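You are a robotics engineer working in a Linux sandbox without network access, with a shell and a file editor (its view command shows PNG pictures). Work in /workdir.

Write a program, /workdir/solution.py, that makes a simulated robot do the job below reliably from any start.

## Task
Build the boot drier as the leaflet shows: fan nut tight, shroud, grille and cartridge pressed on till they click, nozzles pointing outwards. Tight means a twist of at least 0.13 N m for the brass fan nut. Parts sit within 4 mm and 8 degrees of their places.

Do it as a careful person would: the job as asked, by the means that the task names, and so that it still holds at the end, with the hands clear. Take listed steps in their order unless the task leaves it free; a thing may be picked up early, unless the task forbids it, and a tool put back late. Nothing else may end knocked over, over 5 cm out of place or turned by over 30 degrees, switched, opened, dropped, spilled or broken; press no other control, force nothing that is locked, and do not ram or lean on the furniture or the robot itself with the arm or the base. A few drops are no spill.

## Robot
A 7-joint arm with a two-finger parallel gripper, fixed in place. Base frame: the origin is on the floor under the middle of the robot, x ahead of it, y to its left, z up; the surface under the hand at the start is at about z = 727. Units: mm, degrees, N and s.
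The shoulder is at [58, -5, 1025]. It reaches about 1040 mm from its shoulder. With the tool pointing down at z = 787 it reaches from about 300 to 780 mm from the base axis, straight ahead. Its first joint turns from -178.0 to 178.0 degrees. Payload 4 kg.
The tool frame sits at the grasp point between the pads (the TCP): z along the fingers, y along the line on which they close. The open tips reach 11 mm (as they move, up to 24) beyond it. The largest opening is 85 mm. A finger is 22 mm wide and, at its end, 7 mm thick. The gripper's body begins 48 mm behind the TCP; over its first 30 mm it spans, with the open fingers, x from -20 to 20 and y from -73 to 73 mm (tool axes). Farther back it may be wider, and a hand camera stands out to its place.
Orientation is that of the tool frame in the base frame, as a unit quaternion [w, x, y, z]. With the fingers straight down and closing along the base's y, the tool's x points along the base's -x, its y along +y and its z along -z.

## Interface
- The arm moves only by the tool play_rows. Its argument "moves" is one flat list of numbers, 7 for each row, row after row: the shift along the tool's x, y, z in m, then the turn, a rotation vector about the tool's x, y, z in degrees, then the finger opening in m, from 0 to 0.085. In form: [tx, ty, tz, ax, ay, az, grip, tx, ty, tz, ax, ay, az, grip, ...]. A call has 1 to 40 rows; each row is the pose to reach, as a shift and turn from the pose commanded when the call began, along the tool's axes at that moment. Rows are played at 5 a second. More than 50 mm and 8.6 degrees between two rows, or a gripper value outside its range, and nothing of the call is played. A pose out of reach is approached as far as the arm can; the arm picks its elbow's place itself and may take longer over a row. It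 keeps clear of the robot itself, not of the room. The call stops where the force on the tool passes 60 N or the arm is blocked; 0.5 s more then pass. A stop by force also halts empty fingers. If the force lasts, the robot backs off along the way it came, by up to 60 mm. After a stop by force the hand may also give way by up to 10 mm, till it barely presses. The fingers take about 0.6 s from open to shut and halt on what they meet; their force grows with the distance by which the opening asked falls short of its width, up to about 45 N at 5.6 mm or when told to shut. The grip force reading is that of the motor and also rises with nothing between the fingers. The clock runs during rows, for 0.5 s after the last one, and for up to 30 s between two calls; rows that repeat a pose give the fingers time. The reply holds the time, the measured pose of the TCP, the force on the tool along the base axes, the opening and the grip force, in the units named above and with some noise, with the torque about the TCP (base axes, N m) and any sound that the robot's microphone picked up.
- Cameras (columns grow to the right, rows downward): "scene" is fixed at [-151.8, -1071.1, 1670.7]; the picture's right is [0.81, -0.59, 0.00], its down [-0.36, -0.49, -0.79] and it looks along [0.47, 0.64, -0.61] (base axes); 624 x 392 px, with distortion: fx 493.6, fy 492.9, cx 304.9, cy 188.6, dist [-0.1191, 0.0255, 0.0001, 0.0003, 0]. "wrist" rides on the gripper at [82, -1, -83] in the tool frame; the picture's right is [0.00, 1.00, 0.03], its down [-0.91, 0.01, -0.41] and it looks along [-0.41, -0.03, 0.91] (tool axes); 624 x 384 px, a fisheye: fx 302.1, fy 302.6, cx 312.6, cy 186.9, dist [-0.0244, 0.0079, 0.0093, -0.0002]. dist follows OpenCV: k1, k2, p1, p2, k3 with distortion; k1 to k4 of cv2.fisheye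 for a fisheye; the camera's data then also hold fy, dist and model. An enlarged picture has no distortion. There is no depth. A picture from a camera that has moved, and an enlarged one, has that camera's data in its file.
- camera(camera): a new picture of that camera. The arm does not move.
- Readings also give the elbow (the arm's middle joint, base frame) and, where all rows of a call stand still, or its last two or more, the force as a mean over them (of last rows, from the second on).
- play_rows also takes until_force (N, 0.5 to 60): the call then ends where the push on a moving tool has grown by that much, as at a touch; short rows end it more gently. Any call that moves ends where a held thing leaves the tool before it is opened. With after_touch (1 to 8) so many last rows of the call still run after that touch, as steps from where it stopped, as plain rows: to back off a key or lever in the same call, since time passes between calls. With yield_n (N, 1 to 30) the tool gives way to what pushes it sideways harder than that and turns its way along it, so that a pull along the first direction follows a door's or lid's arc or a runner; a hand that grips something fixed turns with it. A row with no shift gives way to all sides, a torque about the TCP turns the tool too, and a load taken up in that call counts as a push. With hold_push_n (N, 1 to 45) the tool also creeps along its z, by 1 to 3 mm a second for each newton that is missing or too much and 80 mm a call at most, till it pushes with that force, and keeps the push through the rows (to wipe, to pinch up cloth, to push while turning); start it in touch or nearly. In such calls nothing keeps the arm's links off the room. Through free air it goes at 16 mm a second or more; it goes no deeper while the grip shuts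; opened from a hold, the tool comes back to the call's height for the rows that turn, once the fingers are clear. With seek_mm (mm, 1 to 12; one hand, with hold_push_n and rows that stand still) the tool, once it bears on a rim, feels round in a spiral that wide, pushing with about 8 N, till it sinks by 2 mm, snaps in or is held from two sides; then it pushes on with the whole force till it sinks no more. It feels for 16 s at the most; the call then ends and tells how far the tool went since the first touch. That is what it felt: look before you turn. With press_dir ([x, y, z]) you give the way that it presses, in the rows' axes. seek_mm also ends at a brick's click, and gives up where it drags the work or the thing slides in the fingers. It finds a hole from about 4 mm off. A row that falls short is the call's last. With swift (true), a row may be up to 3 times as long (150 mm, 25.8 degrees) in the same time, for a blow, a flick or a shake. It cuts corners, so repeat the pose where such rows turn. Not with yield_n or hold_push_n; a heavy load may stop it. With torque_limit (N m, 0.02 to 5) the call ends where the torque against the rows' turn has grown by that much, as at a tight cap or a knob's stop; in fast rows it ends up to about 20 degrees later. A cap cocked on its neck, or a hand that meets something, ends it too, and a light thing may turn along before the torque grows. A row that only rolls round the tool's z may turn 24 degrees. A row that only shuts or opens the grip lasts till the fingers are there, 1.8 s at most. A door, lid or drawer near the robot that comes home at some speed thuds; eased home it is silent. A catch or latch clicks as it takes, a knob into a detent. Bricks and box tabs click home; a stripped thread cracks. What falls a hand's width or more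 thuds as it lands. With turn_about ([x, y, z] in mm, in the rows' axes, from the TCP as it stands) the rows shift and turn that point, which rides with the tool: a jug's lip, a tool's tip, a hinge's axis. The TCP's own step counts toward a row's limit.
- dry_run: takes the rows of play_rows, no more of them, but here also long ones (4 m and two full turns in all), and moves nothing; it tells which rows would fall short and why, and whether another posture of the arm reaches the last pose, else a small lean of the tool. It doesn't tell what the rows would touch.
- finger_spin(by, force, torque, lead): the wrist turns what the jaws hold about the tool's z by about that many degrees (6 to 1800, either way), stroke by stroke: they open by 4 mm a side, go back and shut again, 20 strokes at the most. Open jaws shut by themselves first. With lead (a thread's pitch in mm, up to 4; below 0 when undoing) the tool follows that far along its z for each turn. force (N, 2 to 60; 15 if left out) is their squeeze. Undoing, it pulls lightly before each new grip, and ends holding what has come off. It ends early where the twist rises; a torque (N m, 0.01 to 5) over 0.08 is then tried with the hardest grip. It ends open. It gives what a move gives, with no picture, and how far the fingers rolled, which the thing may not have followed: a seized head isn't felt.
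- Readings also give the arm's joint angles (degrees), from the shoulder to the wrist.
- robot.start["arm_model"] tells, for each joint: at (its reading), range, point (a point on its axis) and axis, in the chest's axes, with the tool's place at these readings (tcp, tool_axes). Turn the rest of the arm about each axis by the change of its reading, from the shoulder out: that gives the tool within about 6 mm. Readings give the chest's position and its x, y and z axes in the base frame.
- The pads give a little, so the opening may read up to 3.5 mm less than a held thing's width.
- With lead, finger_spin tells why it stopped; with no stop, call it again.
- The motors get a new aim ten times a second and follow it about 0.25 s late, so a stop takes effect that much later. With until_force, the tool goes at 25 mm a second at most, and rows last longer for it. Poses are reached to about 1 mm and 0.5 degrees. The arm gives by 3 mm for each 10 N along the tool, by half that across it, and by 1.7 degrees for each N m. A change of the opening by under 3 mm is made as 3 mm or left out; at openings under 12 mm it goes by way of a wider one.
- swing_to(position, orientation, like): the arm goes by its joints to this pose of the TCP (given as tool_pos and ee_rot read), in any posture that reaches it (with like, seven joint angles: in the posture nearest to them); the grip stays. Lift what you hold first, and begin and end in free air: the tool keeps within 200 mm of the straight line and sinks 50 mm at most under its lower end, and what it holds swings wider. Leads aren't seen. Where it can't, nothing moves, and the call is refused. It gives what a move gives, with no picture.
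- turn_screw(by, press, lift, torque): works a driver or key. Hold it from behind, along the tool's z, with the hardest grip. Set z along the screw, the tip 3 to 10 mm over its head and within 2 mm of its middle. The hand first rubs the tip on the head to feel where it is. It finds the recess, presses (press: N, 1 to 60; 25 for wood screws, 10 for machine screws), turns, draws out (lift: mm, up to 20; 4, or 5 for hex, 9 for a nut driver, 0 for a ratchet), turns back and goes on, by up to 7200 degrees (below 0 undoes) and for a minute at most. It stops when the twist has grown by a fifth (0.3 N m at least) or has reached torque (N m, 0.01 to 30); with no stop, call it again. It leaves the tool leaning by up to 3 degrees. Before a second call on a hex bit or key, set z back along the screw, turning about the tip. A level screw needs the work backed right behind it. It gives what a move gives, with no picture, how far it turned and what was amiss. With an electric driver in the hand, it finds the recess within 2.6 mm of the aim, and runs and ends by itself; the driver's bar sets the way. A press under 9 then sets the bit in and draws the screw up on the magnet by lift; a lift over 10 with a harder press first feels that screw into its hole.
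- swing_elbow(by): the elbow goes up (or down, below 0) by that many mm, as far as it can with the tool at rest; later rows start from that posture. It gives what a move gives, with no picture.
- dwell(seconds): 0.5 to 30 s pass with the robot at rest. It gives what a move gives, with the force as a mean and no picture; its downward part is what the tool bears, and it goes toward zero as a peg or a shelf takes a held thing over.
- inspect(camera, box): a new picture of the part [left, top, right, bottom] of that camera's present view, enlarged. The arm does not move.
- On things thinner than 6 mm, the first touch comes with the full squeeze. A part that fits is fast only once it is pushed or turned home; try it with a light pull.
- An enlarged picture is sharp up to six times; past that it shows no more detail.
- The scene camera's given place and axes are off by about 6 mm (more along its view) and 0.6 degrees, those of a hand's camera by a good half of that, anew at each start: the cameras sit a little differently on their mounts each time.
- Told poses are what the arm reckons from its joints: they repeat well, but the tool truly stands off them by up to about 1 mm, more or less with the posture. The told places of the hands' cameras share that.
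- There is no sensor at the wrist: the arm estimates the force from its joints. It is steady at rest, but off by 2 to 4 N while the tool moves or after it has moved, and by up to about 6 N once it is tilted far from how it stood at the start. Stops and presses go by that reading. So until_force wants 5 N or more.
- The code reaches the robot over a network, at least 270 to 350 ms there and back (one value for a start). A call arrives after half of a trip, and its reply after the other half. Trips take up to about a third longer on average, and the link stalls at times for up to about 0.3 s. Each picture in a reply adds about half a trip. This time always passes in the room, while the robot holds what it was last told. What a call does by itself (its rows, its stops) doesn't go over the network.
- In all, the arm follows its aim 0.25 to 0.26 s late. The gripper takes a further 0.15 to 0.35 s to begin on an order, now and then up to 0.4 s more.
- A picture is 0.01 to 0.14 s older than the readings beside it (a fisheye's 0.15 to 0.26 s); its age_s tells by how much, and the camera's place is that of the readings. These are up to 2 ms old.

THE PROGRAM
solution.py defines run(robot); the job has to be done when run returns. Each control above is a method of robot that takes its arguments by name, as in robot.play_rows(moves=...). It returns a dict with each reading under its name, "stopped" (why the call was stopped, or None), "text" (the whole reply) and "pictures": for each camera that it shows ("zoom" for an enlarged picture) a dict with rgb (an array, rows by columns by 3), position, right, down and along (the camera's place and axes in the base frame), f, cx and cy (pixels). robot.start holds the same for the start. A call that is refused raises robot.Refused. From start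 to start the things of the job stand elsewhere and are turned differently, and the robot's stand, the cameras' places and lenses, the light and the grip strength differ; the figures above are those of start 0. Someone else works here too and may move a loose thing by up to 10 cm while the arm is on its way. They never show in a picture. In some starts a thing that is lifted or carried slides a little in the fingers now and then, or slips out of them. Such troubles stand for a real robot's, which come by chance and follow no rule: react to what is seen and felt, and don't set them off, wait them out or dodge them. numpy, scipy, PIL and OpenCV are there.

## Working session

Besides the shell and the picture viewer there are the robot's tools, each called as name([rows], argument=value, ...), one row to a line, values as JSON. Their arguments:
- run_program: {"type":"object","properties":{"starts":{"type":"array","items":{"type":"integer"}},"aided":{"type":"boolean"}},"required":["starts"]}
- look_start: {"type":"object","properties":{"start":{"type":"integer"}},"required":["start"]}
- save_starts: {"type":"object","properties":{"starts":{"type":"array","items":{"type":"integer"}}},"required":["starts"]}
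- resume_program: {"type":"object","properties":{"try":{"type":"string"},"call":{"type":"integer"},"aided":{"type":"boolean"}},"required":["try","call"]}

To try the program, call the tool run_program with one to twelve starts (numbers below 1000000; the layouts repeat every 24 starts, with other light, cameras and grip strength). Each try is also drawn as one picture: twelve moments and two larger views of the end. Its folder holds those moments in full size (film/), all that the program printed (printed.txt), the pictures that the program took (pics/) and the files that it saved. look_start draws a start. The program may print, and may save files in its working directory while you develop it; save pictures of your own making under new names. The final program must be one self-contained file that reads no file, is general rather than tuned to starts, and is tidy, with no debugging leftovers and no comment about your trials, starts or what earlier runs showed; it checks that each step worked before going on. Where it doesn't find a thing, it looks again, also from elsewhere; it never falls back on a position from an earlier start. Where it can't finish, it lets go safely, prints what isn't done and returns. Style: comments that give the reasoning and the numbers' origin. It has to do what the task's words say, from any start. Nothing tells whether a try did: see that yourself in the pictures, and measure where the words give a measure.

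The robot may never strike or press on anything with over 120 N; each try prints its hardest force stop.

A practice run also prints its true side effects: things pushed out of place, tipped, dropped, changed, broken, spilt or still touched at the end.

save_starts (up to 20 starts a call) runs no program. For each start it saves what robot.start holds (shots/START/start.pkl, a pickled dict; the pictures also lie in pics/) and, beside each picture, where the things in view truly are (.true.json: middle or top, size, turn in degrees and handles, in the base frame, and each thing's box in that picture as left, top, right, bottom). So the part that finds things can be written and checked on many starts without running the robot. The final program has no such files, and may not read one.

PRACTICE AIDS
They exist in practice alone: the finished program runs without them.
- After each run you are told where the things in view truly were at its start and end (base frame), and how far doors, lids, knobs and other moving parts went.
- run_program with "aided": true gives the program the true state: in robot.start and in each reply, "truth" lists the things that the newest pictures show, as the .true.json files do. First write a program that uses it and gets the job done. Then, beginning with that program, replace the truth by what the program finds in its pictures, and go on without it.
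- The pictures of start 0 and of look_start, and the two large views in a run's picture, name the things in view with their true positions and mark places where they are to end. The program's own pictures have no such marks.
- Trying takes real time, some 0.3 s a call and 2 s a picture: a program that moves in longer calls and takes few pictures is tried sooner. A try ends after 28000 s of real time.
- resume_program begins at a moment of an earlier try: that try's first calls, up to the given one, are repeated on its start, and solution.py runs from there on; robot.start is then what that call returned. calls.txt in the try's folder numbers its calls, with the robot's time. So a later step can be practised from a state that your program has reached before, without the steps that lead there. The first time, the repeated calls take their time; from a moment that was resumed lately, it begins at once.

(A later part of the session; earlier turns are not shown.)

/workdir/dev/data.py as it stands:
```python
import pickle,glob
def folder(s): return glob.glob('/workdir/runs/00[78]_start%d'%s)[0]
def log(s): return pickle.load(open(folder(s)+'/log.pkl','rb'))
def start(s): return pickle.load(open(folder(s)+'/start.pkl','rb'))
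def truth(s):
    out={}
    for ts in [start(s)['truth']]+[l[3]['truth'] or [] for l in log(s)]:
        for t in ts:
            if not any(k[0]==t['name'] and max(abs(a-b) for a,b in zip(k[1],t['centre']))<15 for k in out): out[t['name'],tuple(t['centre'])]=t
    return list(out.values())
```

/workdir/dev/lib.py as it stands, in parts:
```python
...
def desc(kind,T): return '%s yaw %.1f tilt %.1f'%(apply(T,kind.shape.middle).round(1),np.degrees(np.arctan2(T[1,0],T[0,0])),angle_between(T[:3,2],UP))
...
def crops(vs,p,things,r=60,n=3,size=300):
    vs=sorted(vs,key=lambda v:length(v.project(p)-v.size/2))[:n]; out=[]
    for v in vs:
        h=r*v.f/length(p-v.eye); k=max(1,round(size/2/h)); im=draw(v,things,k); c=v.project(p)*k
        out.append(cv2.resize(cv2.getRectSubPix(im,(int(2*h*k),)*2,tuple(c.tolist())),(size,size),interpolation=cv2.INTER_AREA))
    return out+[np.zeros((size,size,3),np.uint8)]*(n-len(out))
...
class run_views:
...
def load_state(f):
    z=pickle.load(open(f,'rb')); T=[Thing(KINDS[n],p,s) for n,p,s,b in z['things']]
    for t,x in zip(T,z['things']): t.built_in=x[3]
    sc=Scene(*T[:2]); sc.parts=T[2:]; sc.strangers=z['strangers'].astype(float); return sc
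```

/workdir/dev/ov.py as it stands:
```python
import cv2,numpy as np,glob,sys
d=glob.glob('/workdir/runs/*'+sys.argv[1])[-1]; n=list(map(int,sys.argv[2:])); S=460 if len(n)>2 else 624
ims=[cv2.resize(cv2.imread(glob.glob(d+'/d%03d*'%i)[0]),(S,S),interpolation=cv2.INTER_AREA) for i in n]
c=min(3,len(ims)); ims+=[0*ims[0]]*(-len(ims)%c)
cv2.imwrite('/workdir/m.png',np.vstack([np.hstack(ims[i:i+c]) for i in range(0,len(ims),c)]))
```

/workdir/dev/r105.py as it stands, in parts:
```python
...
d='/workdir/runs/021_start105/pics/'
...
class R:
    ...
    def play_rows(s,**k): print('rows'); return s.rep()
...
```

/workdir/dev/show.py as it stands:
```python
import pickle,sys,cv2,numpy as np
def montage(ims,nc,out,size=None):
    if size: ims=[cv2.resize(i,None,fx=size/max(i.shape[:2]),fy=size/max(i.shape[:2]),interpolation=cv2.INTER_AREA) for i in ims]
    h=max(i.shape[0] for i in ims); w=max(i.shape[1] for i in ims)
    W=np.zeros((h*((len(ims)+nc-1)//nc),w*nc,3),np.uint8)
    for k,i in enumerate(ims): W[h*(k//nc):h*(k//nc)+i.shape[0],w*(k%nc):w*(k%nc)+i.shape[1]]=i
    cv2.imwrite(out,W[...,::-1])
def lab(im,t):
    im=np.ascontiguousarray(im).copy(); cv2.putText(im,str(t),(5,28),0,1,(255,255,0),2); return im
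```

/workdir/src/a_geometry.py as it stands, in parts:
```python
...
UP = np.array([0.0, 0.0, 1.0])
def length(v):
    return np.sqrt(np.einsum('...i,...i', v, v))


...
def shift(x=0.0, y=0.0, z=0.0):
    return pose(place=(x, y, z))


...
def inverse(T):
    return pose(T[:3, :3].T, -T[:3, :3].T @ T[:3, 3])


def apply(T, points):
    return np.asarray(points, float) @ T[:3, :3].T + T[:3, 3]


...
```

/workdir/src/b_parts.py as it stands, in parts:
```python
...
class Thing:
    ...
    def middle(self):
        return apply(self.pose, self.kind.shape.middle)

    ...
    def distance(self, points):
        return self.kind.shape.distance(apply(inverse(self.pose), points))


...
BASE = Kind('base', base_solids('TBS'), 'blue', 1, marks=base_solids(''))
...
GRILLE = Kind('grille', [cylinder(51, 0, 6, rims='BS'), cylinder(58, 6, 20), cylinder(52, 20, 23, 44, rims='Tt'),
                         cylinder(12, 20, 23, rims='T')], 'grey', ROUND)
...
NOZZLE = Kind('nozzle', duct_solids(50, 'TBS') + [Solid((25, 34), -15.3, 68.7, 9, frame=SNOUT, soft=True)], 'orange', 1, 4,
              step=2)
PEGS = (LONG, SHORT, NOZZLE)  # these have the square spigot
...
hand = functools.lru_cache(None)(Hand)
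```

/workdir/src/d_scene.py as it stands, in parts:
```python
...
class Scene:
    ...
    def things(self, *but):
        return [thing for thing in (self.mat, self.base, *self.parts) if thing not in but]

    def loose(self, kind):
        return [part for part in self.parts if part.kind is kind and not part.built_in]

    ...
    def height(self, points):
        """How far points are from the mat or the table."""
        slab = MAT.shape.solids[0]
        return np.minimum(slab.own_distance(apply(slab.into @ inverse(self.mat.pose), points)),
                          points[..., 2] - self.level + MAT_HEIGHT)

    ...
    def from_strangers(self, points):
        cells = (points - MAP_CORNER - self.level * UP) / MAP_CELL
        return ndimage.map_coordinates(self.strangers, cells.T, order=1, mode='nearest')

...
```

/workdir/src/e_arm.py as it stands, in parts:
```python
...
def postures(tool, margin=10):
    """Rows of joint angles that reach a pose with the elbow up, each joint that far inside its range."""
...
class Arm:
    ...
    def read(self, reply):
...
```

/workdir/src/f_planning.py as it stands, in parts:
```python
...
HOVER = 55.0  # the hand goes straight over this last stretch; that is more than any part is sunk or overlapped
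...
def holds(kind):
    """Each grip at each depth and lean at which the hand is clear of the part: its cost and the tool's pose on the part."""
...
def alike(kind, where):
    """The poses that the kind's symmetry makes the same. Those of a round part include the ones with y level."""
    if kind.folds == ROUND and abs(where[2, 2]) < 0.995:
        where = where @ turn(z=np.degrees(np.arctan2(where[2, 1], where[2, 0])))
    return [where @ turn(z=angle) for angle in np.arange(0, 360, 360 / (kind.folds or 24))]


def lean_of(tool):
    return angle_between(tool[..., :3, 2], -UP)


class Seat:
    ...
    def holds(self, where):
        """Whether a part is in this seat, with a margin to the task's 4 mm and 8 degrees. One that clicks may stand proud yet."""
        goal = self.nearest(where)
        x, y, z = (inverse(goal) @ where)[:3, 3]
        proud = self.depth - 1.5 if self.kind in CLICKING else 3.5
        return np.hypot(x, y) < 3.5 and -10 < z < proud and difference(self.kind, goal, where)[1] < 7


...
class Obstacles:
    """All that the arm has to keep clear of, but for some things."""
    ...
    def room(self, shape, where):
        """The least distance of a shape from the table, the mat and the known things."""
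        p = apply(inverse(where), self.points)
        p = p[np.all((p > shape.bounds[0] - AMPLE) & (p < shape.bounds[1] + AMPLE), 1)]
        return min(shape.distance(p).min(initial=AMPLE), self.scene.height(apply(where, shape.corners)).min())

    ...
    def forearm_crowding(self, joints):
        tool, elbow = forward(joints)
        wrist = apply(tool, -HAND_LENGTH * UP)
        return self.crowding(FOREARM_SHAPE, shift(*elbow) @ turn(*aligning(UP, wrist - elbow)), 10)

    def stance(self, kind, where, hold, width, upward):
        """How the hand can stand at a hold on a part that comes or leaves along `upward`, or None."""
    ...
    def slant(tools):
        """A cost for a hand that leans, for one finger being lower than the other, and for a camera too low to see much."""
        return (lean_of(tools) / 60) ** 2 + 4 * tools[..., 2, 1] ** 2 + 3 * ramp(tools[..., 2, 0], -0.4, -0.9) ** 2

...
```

```bash
cd /workdir && awk '$1>=1236 && $1<=1262' runs/021_start98/moves.txt | cut -c1-260; grep -n "" runs/021_start98/out.txt | sed -n '343,356p' | cut -c1-170
```

```text
1237 2985.1 swing_to   -> [704.2, -178.4, 969.4] F [-3.1, -1.5, 2.2] T [0.04, -0.22, -0.12] 85.1 q [-24.  43.  -1.  60. -18.  64.  14.] {}
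1238 2988.0 swing_to   -> [624.1, 234.5, 982.5] F [1.8, -1.4, 3.0] T [0.17, 0.44, 0.07] 85.1 q [20. 31. -0. 80. -5. 50.  4.] {}
1239 2989.4 dwell {'seconds': 0.5}  -> [624.0, 234.4, 982.5] F [1.3, -1.7, 2.6] T [0.21, 0.38, -0.02] 85.1 q [20. 31. -0. 80. -5. 50.  4.] {}
1241 2992.6 swing_to   -> [583.4, 245.5, 939.0] F [2.2, 1.3, 3.2] T [-0.21, 0.59, -0.11] 85.1 q [ 34.  31.   0.  89.  23.  46. -25.] {}
1242 2995.1 swing_to   -> [558.3, 300.3, 934.1] F [1.5, 1.1, 3.7] T [-0.07, 0.62, -0.14] 85.1 q [ 48.  32.   1.  98.  52.  42. -55.] {}
1243 2996.5 dwell {'seconds': 0.5}  -> [558.5, 300.3, 933.9] F [1.8, 1.1, 3.4] T [-0.08, 0.64, -0.08] 85.1 q [ 48.  32.   1.  98.  52.  42. -55.] {}
1245 3001.1 swing_to   -> [554.7, 165.2, 869.4] F [-0.5, 2.3, 3.3] T [-0.35, 0.04, 0.01] 85.1 q [20. 38.  0. 87.  3. 55. -5.] {}
1246 3004.6 swing_to   -> [658.8, 127.7, 950.7] F [-1.0, 2.3, 2.4] T [-0.58, 0.12, -0.32] 85.1 q [ -9.  43.  -1.  76. -46.  66.  45.] {}
1247 3006.0 dwell {'seconds': 0.5}  -> [658.6, 127.9, 950.3] F [-0.6, 2.4, 2.0] T [-0.54, 0.19, -0.22] 85.1 q [ -9.  43.  -1.  76. -46.  66.  45.] {}
1249 3012.1 swing_to   -> [536.9, 140.9, 973.4] F [-1.0, 0.7, 2.1] T [-0.09, 0.16, -0.14] 85.1 q [ 15.  17.   2. 104.  -8.  40.   8.] {}
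1250 3013.4 dwell {'seconds': 0.5}  -> [537.1, 140.8, 973.0] F [-0.9, 0.6, 2.2] T [-0.07, 0.16, -0.14] 85.1 q [ 15.  17.   2. 104.  -8.  40.   8.] {}
1252 3016.7 swing_to   -> [501.4, 186.4, 930.3] F [0.7, -0.9, 3.9] T [0.21, 0.19, 0.09] 85.1 q [ 33.  25.   2. 100.  16.  49. -21.] {}
1253 3019.2 swing_to   -> [505.7, 246.6, 934.1] F [1.8, 1.7, 2.9] T [-0.01, 0.43, -0.17] 85.1 q [ 50.  32.   0.  96.  42.  58. -52.] {}
1254 3020.6 dwell {'seconds': 0.5}  -> [505.7, 246.4, 934.1] F [1.8, 1.5, 3.0] T [0.02, 0.44, -0.16] 85.1 q [ 50.  32.   1.  96.  42.  58. -52.] {}
1256 3025.4 swing_to   -> [457.9, 115.2, 873.8] F [-1.9, 3.1, 0.4] T [-0.37, -0.12, 0.09] 85.1 q [14. 33. -0. 97. -3. 60.  4.] {}
1257 3029.2 swing_to   -> [559.1, 34.7, 943.3] F [-3.5, 9.8, 7.2] T [-1.82, 0.0, -0.65] 85.1 q [-22.  32.  -2.  99. -48.  61.  58.] {}
1258 3030.6 dwell {'seconds': 0.5}  -> [559.1, 34.3, 943.5] F [-3.6, 9.4, 7.4] T [-1.81, 0.0, -0.64] 85.1 q [-22.  32.  -2.  99. -48.  61.  58.] {}
1260 3037.2 swing_to   -> [558.6, 35.6, 1002.3] F [-1.2, 4.4, -3.0] T [0.09, 0.18, -0.22] 84.8 q [-22.  28.  -2.  94. -46.  68.  51.] {}
1261 3040.3 swing_to   -> [549.1, -528.1, 962.2] F [1.4, -0.7, 3.4] T [0.24, 0.37, 0.06] 85.1 q [-51.  48.  -0.  51.  -8.  64.  11.] {'stopped': 'the force on the tool passed its limit at 116 N (the readings are from after the stop); the commanded pose is now 
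1262 3041.4 play_rows {} 1 [ 0.  0.  0.  0.  0.  0. 85.] -> [550.0, -525.1, 957.8] F [1.2, -0.1, 3.8] T [0.06, 0.37, 0.0] 85.1 q [-51.  49.  -0.  51.  -9.  64.  11.] {'heard': 'thud', 'stops so far': '1, the hardest at 116 N'}
343:#1248 3006s/3021 update 3 base 0.80 mat 0.73 noz 0.64 MISSING ['short duct', 'nozzle']
344:#1259 3031s/3046 update 3 base 0.80 mat 0.73  MISSING ['short duct', 'nozzle']
345:Trouble: the force on the tool passed its limit at 116 N (the readings are from after the stop); the commanded pose is now the measured one
346:#1273 3062s/3107 update 3 base 0.80 mat 0.73  MISSING ['short duct', 'nozzle']
347:#1273 3062s/3107 noplan short duct
348:#1286 3094s/3175 update 3 base 0.80 mat 0.73  MISSING ['short duct', 'nozzle']
349:#1296 3116s/3213 update 3 base 0.80 mat 0.73  MISSING ['short duct', 'nozzle']
350:#1308 3148s/3232 update 3 base 0.80 mat 0.73  MISSING ['short duct', 'nozzle']
351:#1318 3170s/3249 update 3 base 0.80 mat 0.73  MISSING ['short duct', 'nozzle']
352:#1329 3195s/3272 update 3 base 0.80 mat 0.73  MISSING ['short duct', 'nozzle']
353:#1340 3225s/3295 update 3 base 0.80 mat 0.73  MISSING ['short duct', 'nozzle']
354:#1387 3299s/3385 update 15 base 0.80 mat 0.73  MISSING ['short duct', 'nozzle']
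355:#1387 3299s/3385 noplan short duct
356:Trouble: no short duct was found that the hand can take
```

View /workdir/runs/021_start98/film.png

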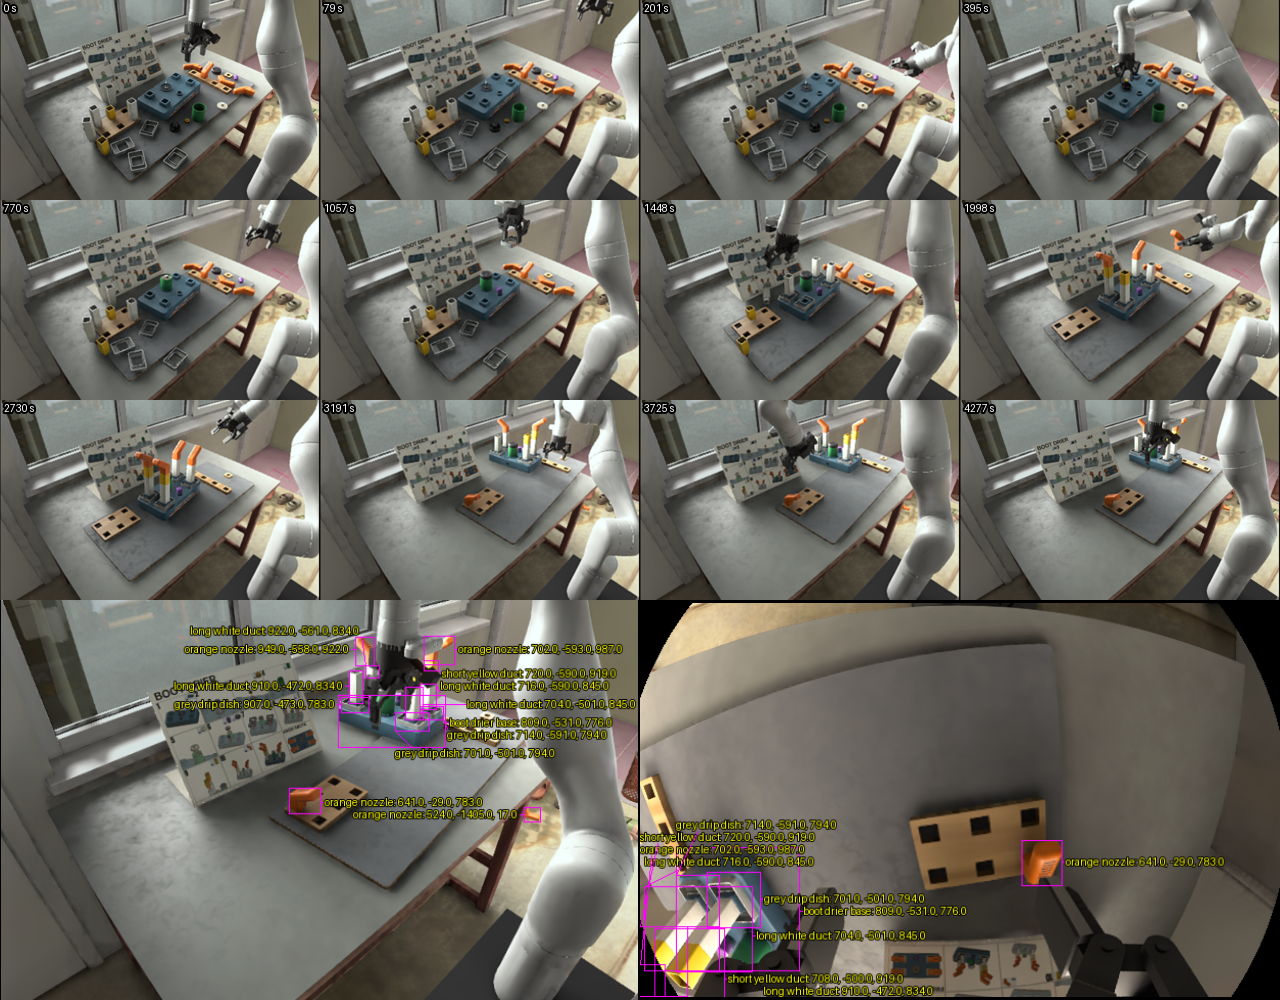

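```bash
cd /workdir/dev && cat > t20.py <<'EOF'
from lib import *
out=[]
for run,st,kind in (('021_start97',361,GRILLE),('021_start106',385,GRILLE),('021_start100',954,NOZZLE),('021_start103',844,NOZZLE)):
    sc=load_state('/workdir/runs/%s/state%d.pkl'%(run,st)); V=run_views(run)
    for p in sc.loose(kind):
        print(run,desc(kind,p.pose),p.score,'level',round(sc.level,1),'r',length(p.middle[:2]).round(),'in mat',apply(inverse(sc.mat.pose),p.middle),'base',desc(BASE,sc.base.pose))
        print('   near',[(o.kind.name,o.distance(p.skin).min().round(1)) for o in sc.things(p) if o.distance(p.skin).min()<60], 'strangers',sc.from_strangers(p.skin).min())
        i=[k for k,z in enumerate(V.Z) if z['call']>st][:3]
        out+=crops([V[k] for k in i],p.middle,[p],r=100,n=3,size=330)
cv2.imwrite('/workdir/m.png',np.vstack([np.hstack(out[i:i+6]) for i in range(0,12,6)])[...,::-1])
EOF
OMP_NUM_THREADS=1 python t20.py; (OMP_NUM_THREADS=1 timeout 500 python r105.py 2>&1 | grep MB | tr '\n' ' ')
```

```text
021_start97 [ 790.7 -333.9  754.4] yaw 151.5 tilt 18.4 0.8345829924302399 level 747.9 r 858.0 in mat [300.08 191.51   6.72] base [753.4 -33.  793.9] yaw -74.9 tilt 4.7
   near [('mat', np.float64(0.5)), ('nozzle', np.float64(35.8)), ('nozzle', np.float64(49.0))] strangers 116.73492264317495
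021_start106 [ 779.4 -303.6  751.1] yaw 76.0 tilt 0.6 0.8548826751890589 level 751.1 r 836.0 in mat [294.31 216.86   0.03] base [ 693.9 -129.   797.3] yaw 159.1 tilt 1.2
   near [('mat', np.float64(13.4)), ('base', np.float64(18.5)), ('nozzle', np.float64(55.1))] strangers 56.259233274277136
021_start100 [ 819.4 -373.4  762.9] yaw 155.7 tilt 89.7 0.6097193976120976 level 746.3 r 900.0 in mat [327.36 158.4   16.5 ] base [724.7 -99.1 793.8] yaw 102.6 tilt 0.3
   near [('mat', np.float64(-0.5))] strangers 79.27928846222493
021_start103 [ 781.9 -323.3  753.2] yaw 134.5 tilt 90.5 0.6945328438415721 level 735.5 r 846.0 in mat [289.26 164.47  17.56] base [748.7 -69.7 787.9] yaw -75.5 tilt 1.9
   near [('mat', np.float64(0.2)), ('base', np.float64(48.4))] strangers 136.15934760634525
0 88 MB 1 99 MB 2 103 MB 3 141 MB 4 141 MB 5 141 MB 6 141 MB 7 141 MB 8 141 MB 9 141 MB 10 143 MB 11 152 MB 12 156 MB 13 161 MB 14 170 MB 15 174 MB 16 178 MB 17 187 MB 18 251 MB 19 251 MB 20 253 MB 21 257 MB 22 262 MB 23 459 MB     print(s.i,resource.getrusage(0).ru_maxrss//1024,'MB',flush=True); s.i+=1; return {'pictures':{'zoom':pic(Z[s.i-1])}} 
```

View /workdir/m.png

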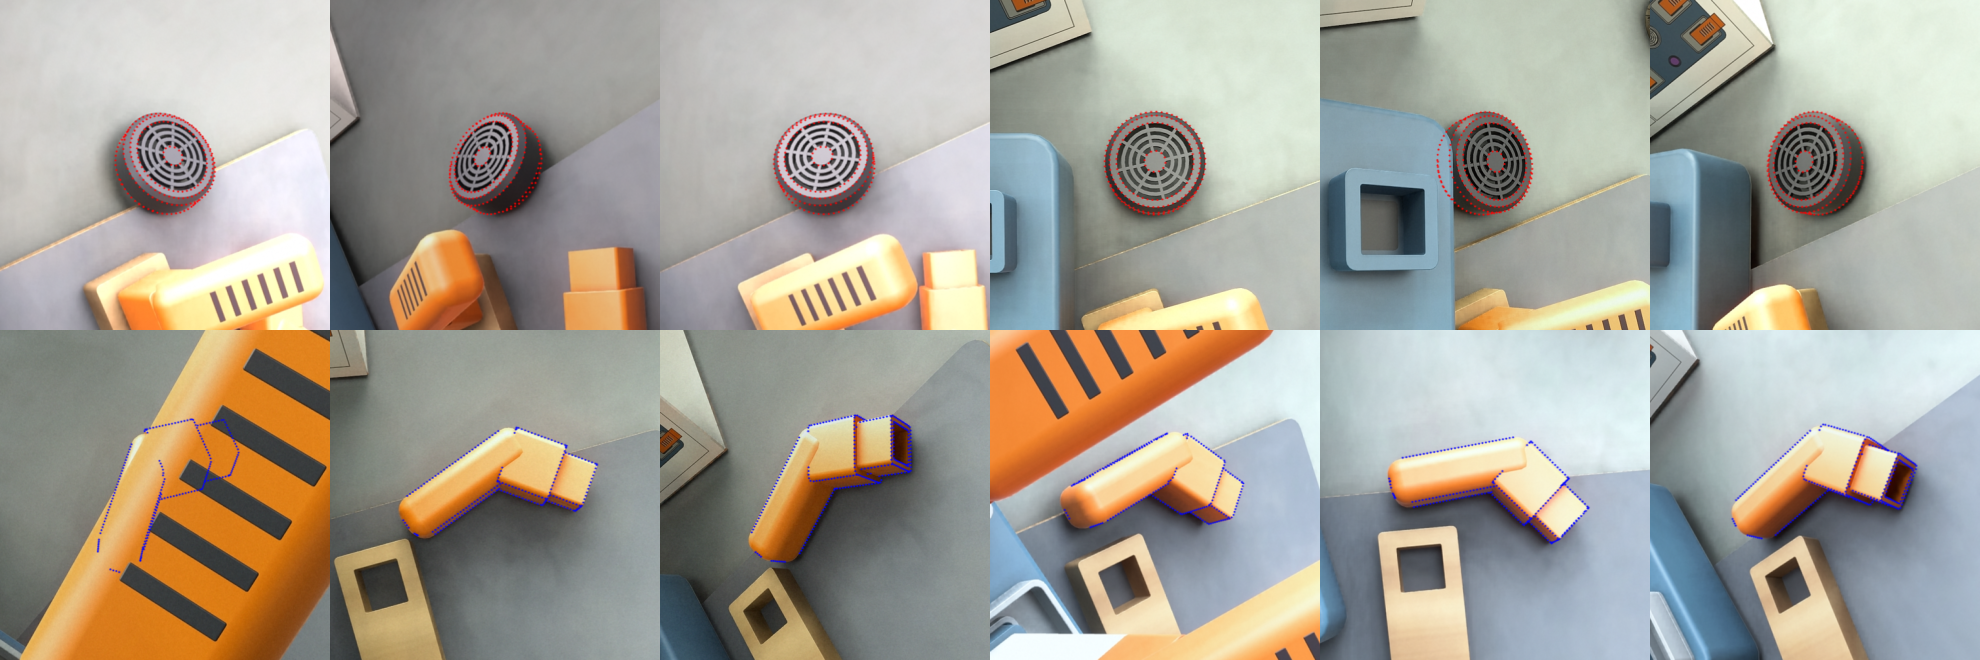

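```bash
cd /workdir/dev && cat > t21.py <<'EOF'
from lib import *
import collections
def why(ob,kind,where,hold,width):
    tool=where@hold; shut=hand(round(width))
    if lean_of(tool)>82: return None
    if ob.scene.height(apply(tool,shut.tips.corners)).min()<1.5: return 'tips-table'
    if ob.scene.height(apply(tool,shut.bulk.corners)).min()<4: return 'bulk-table'
    if not len(postures(tool)): return 'reach' if not len(postures(tool,0)) else 'margin'
    if ob.room(shut.tips,tool)<1.5: return 'tips'
    if ob.room(shut.bulk,tool)<4: return 'bulk'
    if not len(postures(shift(z=HOVER)@tool)): return 'reach above'
    s=ob.stance(kind,where,hold,width,UP)
    if s: return 'OK',round(s.cost+ob.slant(tool),1),round(lean_of(tool)),width
    if min(ob.forearm_crowding(q) for q in postures(tool))==np.inf: return 'forearm'
    return 'other'
if __name__=='__main__':
  for run,st,kind in (('021_start97',361,GRILLE),('021_start106',385,GRILLE),('021_start100',954,NOZZLE),('021_start103',844,NOZZLE)):
    sc=load_state('/workdir/runs/%s/state%d.pkl'%(run,st))
    for p in sc.loose(kind):
      for but in ([],[o for o in sc.parts if o.kind in PEGS and o is not p]):
        ob=Obstacles(sc,p,*but); C=collections.Counter(); ok=[]
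        for c,g,h in holds(kind):
            for w in alike(kind,p.pose):
                r=why(ob,kind,w,h,g.width)
                if isinstance(r,tuple): ok.append(r[1:]); r='OK'
                C[r]+=1
        print(run,len(but),dict(C),[tuple(map(float,o)) for o in sorted(ok)[:4]])
EOF
OMP_NUM_THREADS=1 python t21.py; sed -n '/#279/,/#374/p' ../runs/021_start107/out.txt | cut -c1-150 | head -50; grep -n "plan\|Troub" ../runs/021_start107/out.txt | head -12
```

```text
021_start97 0 {None: 2410, 'tips-table': 500, 'bulk-table': 328, 'bulk': 211, 'margin': 12, 'reach': 1003} []
021_start97 10 {None: 2410, 'tips-table': 500, 'bulk-table': 328, 'bulk': 39, 'OK': 162, 'margin': 12, 'reach': 1003, 'reach above': 10} [(0.4, 20.0, 58.0), (0.4, 20.0, 58.0), (0.4, 20.0, 58.0), (0.4, 20.0, 58.0)]
021_start106 0 {None: 2418, 'tips-table': 468, 'bulk-table': 373, 'reach': 908, 'tips': 71, 'bulk': 215, 'margin': 11} []
021_start106 10 {None: 2418, 'tips-table': 468, 'bulk-table': 373, 'reach': 908, 'tips': 71, 'bulk': 137, 'OK': 55, 'other': 23, 'margin': 11} [(0.5, 30.0, 58.0), (0.5, 30.0, 58.0), (0.5, 30.0, 58.0), (0.6, 30.0, 58.0)]
021_start100 0 {None: 1212, 'tips-table': 98, 'reach': 429, 'bulk-table': 63, 'bulk': 34, 'tips': 2} []
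021_start100 9 {None: 1212, 'tips-table': 98, 'reach': 429, 'bulk-table': 63, 'bulk': 26, 'OK': 6, 'reach above': 2, 'tips': 2} [(0.6, 30.0, 25.0), (0.7, 30.0, 25.0), (1.0, 30.0, 25.0), (1.0, 38.0, 25.0)]
021_start103 0 {None: 1204, 'reach': 420, 'tips-table': 102, 'bulk-table': 76, 'bulk': 22, 'margin': 4, 'tips': 10} []
021_start103 9 {None: 1204, 'reach': 420, 'tips-table': 102, 'bulk-table': 76, 'bulk': 20, 'margin': 4, 'tips': 10, 'other': 2} []
2:#76 145s/226 plan fan rotor 0.55 18 0.6 0.06 40 40 base
10:#101 232s/282 plan fan nut 1.12 21.5 2.58 0.06 44 44 base
21:#232 548s/627 plan shroud 0.63 58 0.11 0.06 80 80 base
29:#257 597s/677 plan filter 0.89 14 1.31 0.07 36 24 base
39:#305 710s/788 plan filter 0.87 14 0.8 0.01 36 24 base
41:Trouble: stopped in row 3: the force on the tool changed by as much as was asked; the commanded pose now lies on the row's line, as far along as the tool got
44:#337 780s/830 plan filter 0.87 14 0.98 0.05 36 24 base
46:Trouble: stopped in row 3: the force on the tool changed by as much as was asked; the commanded pose now lies on the row's line, as far along as the tool got
49:#369 852s/871 plan filter 0.87 14 1.19 0.05 36 24 base
51:Trouble: stopped in row 3: the force on the tool changed by as much as was asked; the commanded pose now lies on the row's line, as far along as the tool got
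54:#401 921s/910 plan filter 0.87 14 1.11 0.01 36 24 base
56:Trouble: stopped in row 3: the force on the tool changed by as much as was asked; the commanded pose now lies on the row's line, as far along as the tool got
```

```bash
cd /workdir && sed -n '21,45p' runs/021_start107/out.txt | cut -c1-150; awk '$1>=270 && $1<=316' runs/021_start107/moves.txt | grep -v "swing_to\|dwell" | cut -c1-230; python dev/ov.py 021_start107 13 14 15 16 17 18
```

```text
#232 548s/627 plan shroud 0.63 58 0.11 0.06 80 80 base
#237 557s/632 010_pick v32 0.76 [ 0.32 -0.57 -0.02] 0.05
#245 575s/648 held 0.78 0.78 [-0.61  0.32  0.68] [ 0.  -0.1  0. ]
#245 575s/648 011_seat v33 0.69 [ 0.42 -0.39 -0.02] [-0.  0. -0.]
#249 581s/654 held 0.75 0.75 [-0.05 -0.42  0.01] [-0.01 -0.08  0.  ]
#249 581s/654 012_seat v34 0.65 [0.08 0.08 0.01] [-0.   -0.    0.01]
#253 592s/671 off [-0.19 -0.14 -0.51] ['snap']
#257 597s/676 013_done v35 0.77 [-0.3   0.08 -0.02] [ 0. -0. -0.]
#257 597s/677 plan filter 0.89 14 1.31 0.07 36 24 base
#262 609s/684 014_pick v36 0.8 [ 0.35  0.15 -0.01] 0.62
#270 625s/697 held 0.69 0.69 [-0.15  0.21  0.45] [0.08 0.17 0.  ]
#270 625s/697 015_seat v37 0.73 [ 0.15 -0.07 -0.01] [ 0.    0.   -0.02]
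#274 630s/701 held 0.72 0.72 [-0.14 -0.04 -0.22] [0.12 0.5  0.  ]
#274 630s/701 016_seat v38 0.73 [-0.    0.06  0.03] [-0.   -0.   -0.01]
#280 661s/756 off [ 0.97 -0.11  6.48] []
#284 667s/761 017_done v39 0.33 [ 2.8 -0.4  0. ] [-0.  0.  0.]
#295 689s/774 base 0.77 [ 0.06 -0.19  0.22] [0.05 0.02 0.01]
#305 710s/787 update 3 base 0.77 mat 0.74 car 0.56 MISSING []
#305 710s/788 plan filter 0.87 14 0.8 0.01 36 24 base
#310 724s/795 018_pick v46 0.75 [-0.19 -0.69 -0.  ] 0.13
Trouble: stopped in row 3: the force on the tool changed by as much as was asked; the commanded pose now lies on the row's line, as far along as the t
#327 760s/816 base 0.74 [ 0.09  0.16 -0.55] [ 0.06 -0.03  0.01]
#337 780s/828 update 3 base 0.77 mat 0.74 car 0.56 MISSING []
#337 780s/830 plan filter 0.87 14 0.98 0.05 36 24 base
#342 794s/836 019_pick v53 0.78 [-0.41 -0.82 -0.  ] 0.45
271 626.8 play_rows {} 1 [ 0.14 -0.12  1.98 -0.08 -0.23  0.02  0.  ] -> [654.3, -30.7, 932.3] F [-0.6, 1.5, 1.1] T [-0.1, -0.12, -0.07] 14.0 q [-4. 44. -1. 61.  1. 75. 36.] {}
272 628.8 play_rows {'until_force': 10} 6 [ 0.12 -0.04 29.2   0.    0.    0.    0.  ] -> [654.3, -30.8, 902.3] F [0.3, 0.9, 3.0] T [-0.03, -0.02, 0.02] 14.0 q [-4. 46. -1. 64.  1. 70. 36.] {}
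275 631.7 play_rows {} 1 [ 0.51 -0.09  2.19 -0.12 -0.5   0.01  0.  ] -> [654.5, -30.2, 900.5] F [0.3, 0.0, 1.9] T [0.06, -0.05, 0.03] 14.0 q [-3. 46. -1. 64.  1. 70. 35.] {}
276 633.5 play_rows {'until_force': 8} 11 [ 0.32 -0.08 24.8   0.    0.    0.    0.  ] -> [654.1, -30.1, 896.3] F [-0.7, -0.3, 3.5] T [0.18, -0.15, 0.13] 14.0 q [-3. 46. -1. 65.  1. 69. 35.] {'stopped': 'stopped in row 5: FORCE'}
277 651.0 play_rows {'hold_push_n': 10, 'press_dir': [0.0127, -0.0034, 0.9999], 'seek_mm': 3} 5 [0. 0. 0. 0. 0. 0. 0.] -> [653.6, -30.0, 886.5] F [1.1, -0.8, 7.9] T [0.07, -0.2, 0.25] 14.0 q [-2. 47. -0. 65.  2. 69. 33.] {'the too
278 654.2 play_rows {'hold_push_n': 3, 'press_dir': [0.0127, -0.0034, 0.9999]} 12 [0. 0. 0. 0. 0. 0. 0.] -> [653.6, -29.9, 886.5] F [3.0, -1.2, 2.5] T [0.05, -0.27, 0.18] 14.0 q [-2. 47. -0. 65.  2. 69. 33.] {}
279 658.0 play_rows {'hold_push_n': 15, 'press_dir': [0.0284, -0.0165, 0.9995]} 15 [0. 0. 0. 0. 0. 0. 0.] -> [653.7, -29.8, 886.0] F [-1.2, -0.8, 15.0] T [0.01, -0.11, 0.02] 14.0 q [-2. 47.  0. 65.  2. 69. 32.] {}
280 661.3 play_rows {'hold_push_n': 3, 'press_dir': [0.0284, -0.0165, 0.9995]} 12 [0. 0. 0. 0. 0. 0. 0.] -> [653.6, -29.8, 886.0] F [2.9, -1.0, 2.4] T [-0.02, -0.28, 0.03] 14.0 q [-2. 47.  0. 65.  2. 69. 32.] {}
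281 662.5 play_rows {} 1 [ 0.  0.  0.  0.  0.  0. 24.] -> [651.7, -29.3, 884.5] F [0.1, 0.8, 2.7] T [-0.11, -0.1, 0.0] 24.4 q [-2. 47. -0. 65.  2. 69. 33.] {}
282 665.3 play_rows {'until_force': 30} 10 [ -1.33   0.94 -49.18   0.     0.     0.    24.  ] -> [652.0, -29.3, 934.7] F [0.2, -0.2, 1.8] T [0.03, 0.04, -0.02] 24.4 q [-2. 44. -0. 60.  2. 76. 33.] {}
285 669.2 play_rows {} 1 [ 0.  0.  0.  0.  0.  0. 85.] -> [652.2, -29.0, 934.2] F [0.3, -0.3, 1.9] T [0.04, 0.05, 0.0] 85.1 q [-2. 45. -0. 60.  2. 76. 33.] {}
306 714.1 play_rows {} 1 [ 0.  0.  0.  0. -0. -0. 36.] -> [536.2, -167.0, 1027.6] F [1.7, 2.8, 0.0] T [-0.23, 0.08, -0.14] 36.4 q [-45.  26.   0.  92. -47.  71.  57.] {}
311 725.4 play_rows {} 1 [ 0.76  0.41  2.76  0.01 -0.13 -0.03 36.  ] -> [652.3, -30.6, 937.5] F [1.8, 1.5, 2.8] T [-0.17, 0.1, 0.05] 36.4 q [ -2.  43.   2.  62.  -1.  75. -68.] {}
312 728.5 play_rows {'until_force': 10} 11 [-0.    0.   52.25  0.    0.    0.   36.  ] -> [653.0, -30.6, 885.6] F [2.3, 1.4, 2.1] T [-0.12, 0.25, -0.01] 36.4 q [ -2.  46.   2.  67.  -1.  67. -68.] {}
313 729.9 play_rows {} 1 [0. 0. 0. 0. 0. 0. 0.] -> [652.9, -30.6, 886.0] F [0.9, 1.6, 1.9] T [-0.11, 0.17, 0.04] 13.7 q [ -2.  46.   2.  67.  -1.  67. -68.] {}
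314 731.3 play_rows {'until_force': 10} 11 [  0.65  -0.03 -54.83   0.     0.     0.     0.  ] -> [652.7, -30.7, 885.9] F [0.1, 1.7, 1.5] T [-0.08, 0.07, 0.04] 13.7 q [ -2.  46.   2.  67.  -1.  67. -68.] {'stopped': 'stopped in row
315 732.8 play_rows {} 1 [ 0.  0.  0.  0.  0.  0. 36.] -> [652.8, -30.7, 886.1] F [0.9, 1.2, 1.5] T [-0.08, 0.04, -0.02] 36.4 q [ -2.  46.   2.  67.  -1.  67. -68.] {}
316 735.9 play_rows {'until_force': 30} 11 [ -0.12  -0.01 -54.74   0.     0.     0.    36.  ] -> [652.7, -30.5, 940.9] F [0.3, 2.2, 0.7] T [-0.33, 0.01, 0.0] 36.4 q [ -2.  43.   3.  62.  -1.  75. -68.] {}
```

View /workdir/m.png

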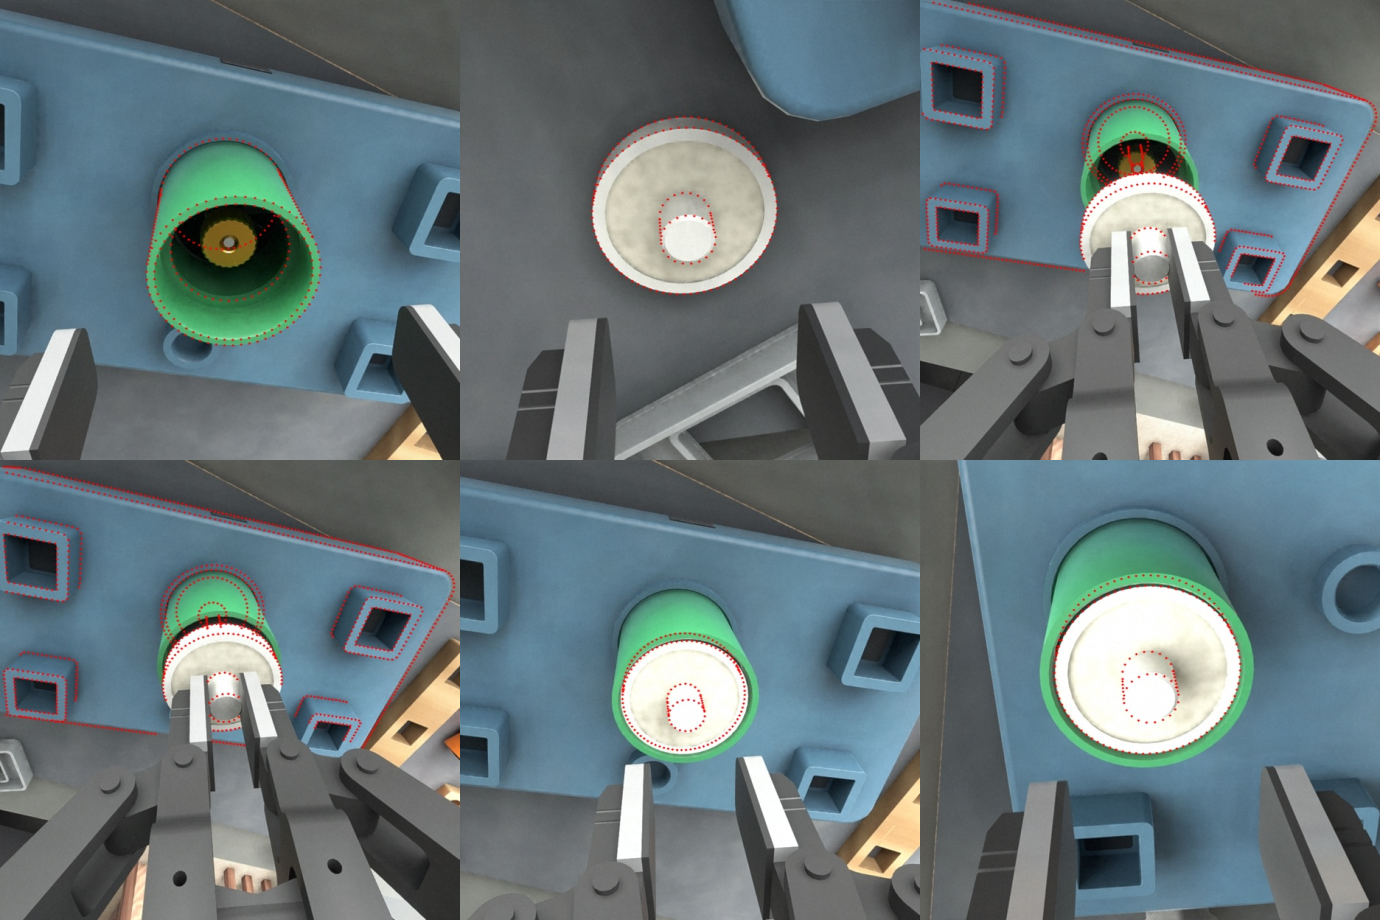

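```bash
cd /workdir; awk '$1==277' runs/021_start107/moves.txt | cut -c200-700; for d in runs/021_start{97,98,100,101,102,103,104,106}; do n=$(grep -A8 "plan filter" $d/out.txt | grep " off " | tail -1); echo $d $n; c=$(echo $n | sed 's/#\([0-9]*\).*/\1/'); awk -v c=$c '$1>=c-3 && $1<=c' $d/moves.txt | grep "force\|push" | sed 's/q \[[^]]*\]//' | cut -c1-260; done; python - <<'EOF'
import cv2,glob,numpy as np
ims=[]
for r in ('107','100','103'):
    L=open('/workdir/runs/021_start%s/out.txt'%r).read().split('plan shroud')[-1].split('plan filter')[0]
    import re
    n=re.findall(r'(\d+)_done',L)[-1]
    ims.append(cv2.imread(glob.glob('/workdir/runs/021_start%s/d%s*'%(r,n))[0])[150:500,140:490])
cv2.imwrite('/workdir/m.png',cv2.resize(np.hstack(ims),None,fx=1.5,fy=1.5))
EOF
```

```text
 -0. 65.  2. 69. 33.] {'the tool went since the first touch': '[-0.7, 0.3, -9.6]'}
runs/021_start97 #330 795s/925 off [0.83 0.43 0.1 ] []
328 788.1 play_rows {'until_force': 8} 11 [ 6.39 -0.01 23.96  0.    0.    0.    0.  ] -> [783.9, -23.0, 892.5] F [1.7, -0.6, 3.8] T [0.15, 0.08, 0.09] 14.1  {'stopped': 'stopped in row 10: FORCE', 'stops so far': '1'}
329 791.9 play_rows {'hold_push_n': 15, 'press_dir': [0.2579, -0.0004, 0.9662]} 15 [0. 0. 0. 0. 0. 0. 0.] -> [784.2, -22.9, 884.8] F [-0.5, 0.5, 15.2] T [0.05, 0.0, 0.08] 14.1  {'stops so far': '1'}
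330 795.2 play_rows {'hold_push_n': 3, 'press_dir': [0.2579, -0.0004, 0.9662]} 12 [0. 0. 0. 0. 0. 0. 0.] -> [783.4, -23.1, 884.7] F [3.2, 0.1, 3.0] T [0.1, -0.35, 0.04] 14.1  {'stops so far': '1'}
runs/021_start98 #298 716s/887 off [-0.11 0.03 0.1 ] []
296 709.0 play_rows {'until_force': 8} 11 [ 0.27  0.03 24.8   0.    0.    0.    0.  ] -> [663.6, -140.6, 882.1] F [0.0, 1.9, 0.3] T [-0.36, -0.06, 0.04] 13.9  {'stopped': 'stopped in row 10: FORCE'}
297 712.9 play_rows {'hold_push_n': 15, 'press_dir': [0.011, 0.0014, 0.9999]} 15 [0. 0. 0. 0. 0. 0. 0.] -> [663.6, -140.8, 874.9] F [-3.5, 3.3, 15.1] T [-0.14, 0.17, 0.19] 13.9  {}
298 716.1 play_rows {'hold_push_n': 3, 'press_dir': [0.011, 0.0014, 0.9999]} 12 [0. 0. 0. 0. 0. 0. 0.] -> [663.1, -141.0, 874.9] F [-0.4, 2.5, 3.7] T [-0.23, -0.03, 0.17] 13.9  {}
runs/021_start100 #309 705s/801 off [-0.03 -0.65 -0.1 ] []
307 698.1 play_rows {'until_force': 8} 11 [ 0.5   0.02 24.8   0.    0.    0.    0.  ] -> [705.8, -109.1, 898.3] F [1.0, -1.0, 1.7] T [0.09, 0.07, 0.0] 13.6  {'stopped': 'stopped in row 9: FORCE'}
308 701.9 play_rows {'hold_push_n': 15, 'press_dir': [0.0201, 0.001, 0.9998]} 15 [0. 0. 0. 0. 0. 0. 0.] -> [705.6, -109.0, 888.1] F [-3.0, -0.3, 14.8] T [0.19, 0.28, 0.01] 13.6  {}
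309 705.2 play_rows {'hold_push_n': 3, 'press_dir': [0.0201, 0.001, 0.9998]} 12 [0. 0. 0. 0. 0. 0. 0.] -> [705.6, -109.0, 888.1] F [0.9, -0.8, 2.1] T [0.14, 0.02, 0.0] 13.6  {}
runs/021_start101 #423 948s/1041 off [-1.94 -0.41 0.11] []
423 947.7 play_rows {'until_force': 8} 11 [ 0.04  0.02 24.8   0.    0.    0.    0.  ] -> [729.7, -35.9, 882.6] F [0.6, -1.0, 6.7] T [0.25, -0.49, 0.21] 14.1  {}
runs/021_start102 #322 749s/880 off [ 0.25 -0.97 0.33] []
320 741.7 play_rows {'until_force': 8} 11 [ 0.08 -0.05 24.8   0.    0.    0.    0.  ] -> [619.4, -196.3, 891.4] F [0.2, 1.6, -0.1] T [-0.17, -0.37, -0.09] 13.6  {'stopped': 'stopped in row 7: FORCE'}
321 745.5 play_rows {'hold_push_n': 15, 'press_dir': [0.0034, -0.0018, 1.0]} 15 [0. 0. 0. 0. 0. 0. 0.] -> [619.9, -196.1, 880.0] F [-3.1, 3.3, 15.5] T [0.04, 0.31, 0.02] 13.6  {}
322 748.7 play_rows {'hold_push_n': 3, 'press_dir': [0.0034, -0.0018, 1.0]} 12 [0. 0. 0. 0. 0. 0. 0.] -> [619.9, -196.1, 880.0] F [1.4, 2.2, 2.7] T [-0.07, 0.05, -0.11] 13.6  {}
runs/021_start103 #320 732s/886 off [-1.15 0.13 0.44] []
320 731.5 play_rows {'until_force': 8} 11 [-3.14  0.01 24.6   0.    0.    0.    0.  ] -> [773.1, -61.7, 877.6] F [-0.2, -0.2, 5.8] T [-0.07, 0.17, -0.01] 13.4  {}
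runs/021_start104 #354 804s/919 off [-0.64 -0.51 0.28] []
354 804.0 play_rows {'until_force': 8} 11 [-0.04 -0.09 24.8   0.    0.    0.    0.  ] -> [702.7, -21.3, 891.7] F [0.5, 1.3, 8.3] T [-0.17, 0.18, 0.04] 14.0  {}
runs/021_start106 #315 731s/781 off [0.03 0.38 0.21] []
315 731.4 play_rows {'until_force': 8} 11 [-0.2   0.03 24.8   0.    0.    0.    0.  ] -> [683.2, -153.0, 890.9] F [0.5, -1.1, 6.0] T [0.14, 0.22, 0.05] 14.0  {}
```

View /workdir/m.png

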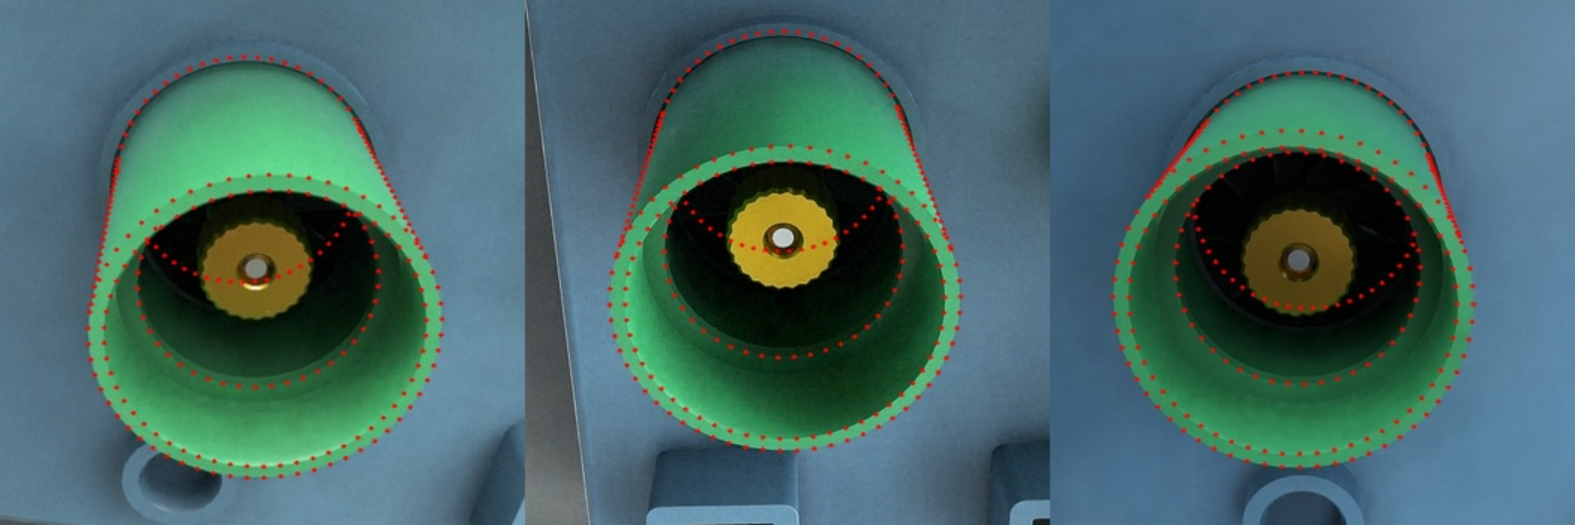

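```bash
cd /workdir && cp -r src old/src021 && cat > solution.py <<'EOF'
import numpy as np
def run(robot):
    def go(tag, rows, **k):
        r = robot.play_rows(moves=[float(x) for row in rows for x in row], **k)
        print(tag, r['tool_pos'], r['wrist_force'], r['ft_torque'], r['opening'], str(r['stopped'])[:40], r.get('heard'))
    still = [0,0,0,0,0,0,0]
    print(robot.start['tool_pos'])
    go('15', [still]*15, hold_push_n=15)
    go('15 twist', [[0,0,0,0,0,a,0] for a in (3,6,9,12,9,6,3,0,-3,-6,-9,-12,-9,-6,-3,0,0,0)], hold_push_n=15)
    go('25', [still]*15, hold_push_n=25)
    go('35', [still]*15, hold_push_n=35)
    go('3', [still]*12, hold_push_n=3)
EOF
```

```text
(no output)
```

resume_program(try="021_start107", call=278)

```text
start 107: the program ran to its end; ended at 673 s after 5 calls; force stops 0; side effects: bd filter is still touched; picture: runs/022_start107/film.png
truly, at the start (base frame, mm): boot drier base middle [626.0, -39.0, 786.0], turned -72.0 degrees; grey drip dish middle [461.0, 391.0, 746.0], turned -171.0 degrees; long white duct middle [519.0, 275.0, 796.0], turned -27.0 degrees; short yellow duct middle [562.0, 393.0, 774.0], turned -55.0 degrees; orange nozzle middle [681.0, -345.0, 755.0], turned 72.0 degrees; grey drip dish middle [374.0, 77.0, 746.0], turned 121.0 degrees; long white duct middle [650.0, 286.0, 796.0], turned 95.0 degrees; short yellow duct middle [532.0, 217.0, 774.0], turned -147.0 degrees; orange nozzle middle [782.0, -374.0, 752.0], turned 108.0 degrees; grey drip dish middle [320.0, 327.0, 742.0], turned -24.0 degrees; long white duct middle [577.0, 150.0, 796.0], turned 63.0 degrees; orange nozzle middle [388.0, -360.0, 747.0], turned -34.0 degrees; grey drip dish middle [332.0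, 184.0, 741.0], turned 82.0 degrees; long white duct middle [580.0, 280.0, 796.0], turned 95.0 degrees; orange nozzle middle [500.0, -421.0, 755.0], turned 97.0 degrees; black fan rotor middle [491.0, -212.0, 751.0], turned -14.0 degrees
truly, at the end (base frame, mm): boot drier base middle [626.0, -39.0, 786.0], turned -72.0 degrees; grey drip dish middle [461.0, 391.0, 746.0], turned -171.0 degrees; long white duct middle [519.0, 275.0, 796.0], turned -27.0 degrees; short yellow duct middle [562.0, 393.0, 774.0], turned -55.0 degrees; orange nozzle middle [681.0, -345.0, 755.0], turned 72.0 degrees; grey drip dish middle [374.0, 77.0, 746.0], turned 121.0 degrees; long white duct middle [650.0, 286.0, 796.0], turned 95.0 degrees; short yellow duct middle [532.0, 217.0, 774.0], turned -147.0 degrees; orange nozzle middle [783.0, -374.0, 751.0], turned 109.0 degrees; grey drip dish middle [319.0, 327.0, 742.0], turned -23.0 degrees; long white duct middle [578.0, 150.0, 796.0], turned 63.0 degrees; orange nozzle middle [388.0, -360.0, 746.0], turned -34.0 degrees; grey drip dish middle [331.0, 184.0, 741.0], turned 83.0 degrees; long white duct middle [581.0, 280.0, 796.0], turned 95.0 degrees; orange nozzle middle [500.0, -421.0, 755.0], turned 97.0 degrees; white air filter middle [652.0, -31.0, 853.0], turned 52.0 degrees
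[653.5, -29.8, 886.5]
15 [653.6, -29.7, 886.0] [-1.2, -0.7, 14.9] [0.0, -0.1, 0.02] 14.0 None None
15 twist [653.9, -29.3, 879.2] [2.1, 1.6, 15.5] [-0.24, 0.4, 0.55] 13.7 None None
25 [654.1, -29.4, 879.2] [-1.1, 1.9, 24.6] [-0.23, 0.55, 0.25] 13.7 None None
35 [654.1, -29.4, 879.1] [-3.6, 2.5, 35.9] [-0.17, 0.68, 0.17] 13.7 None None
3 [653.8, -29.3, 879.2] [6.4, 1.7, 3.8] [-0.21, 0.27, 0.0] 13.7 None None
```

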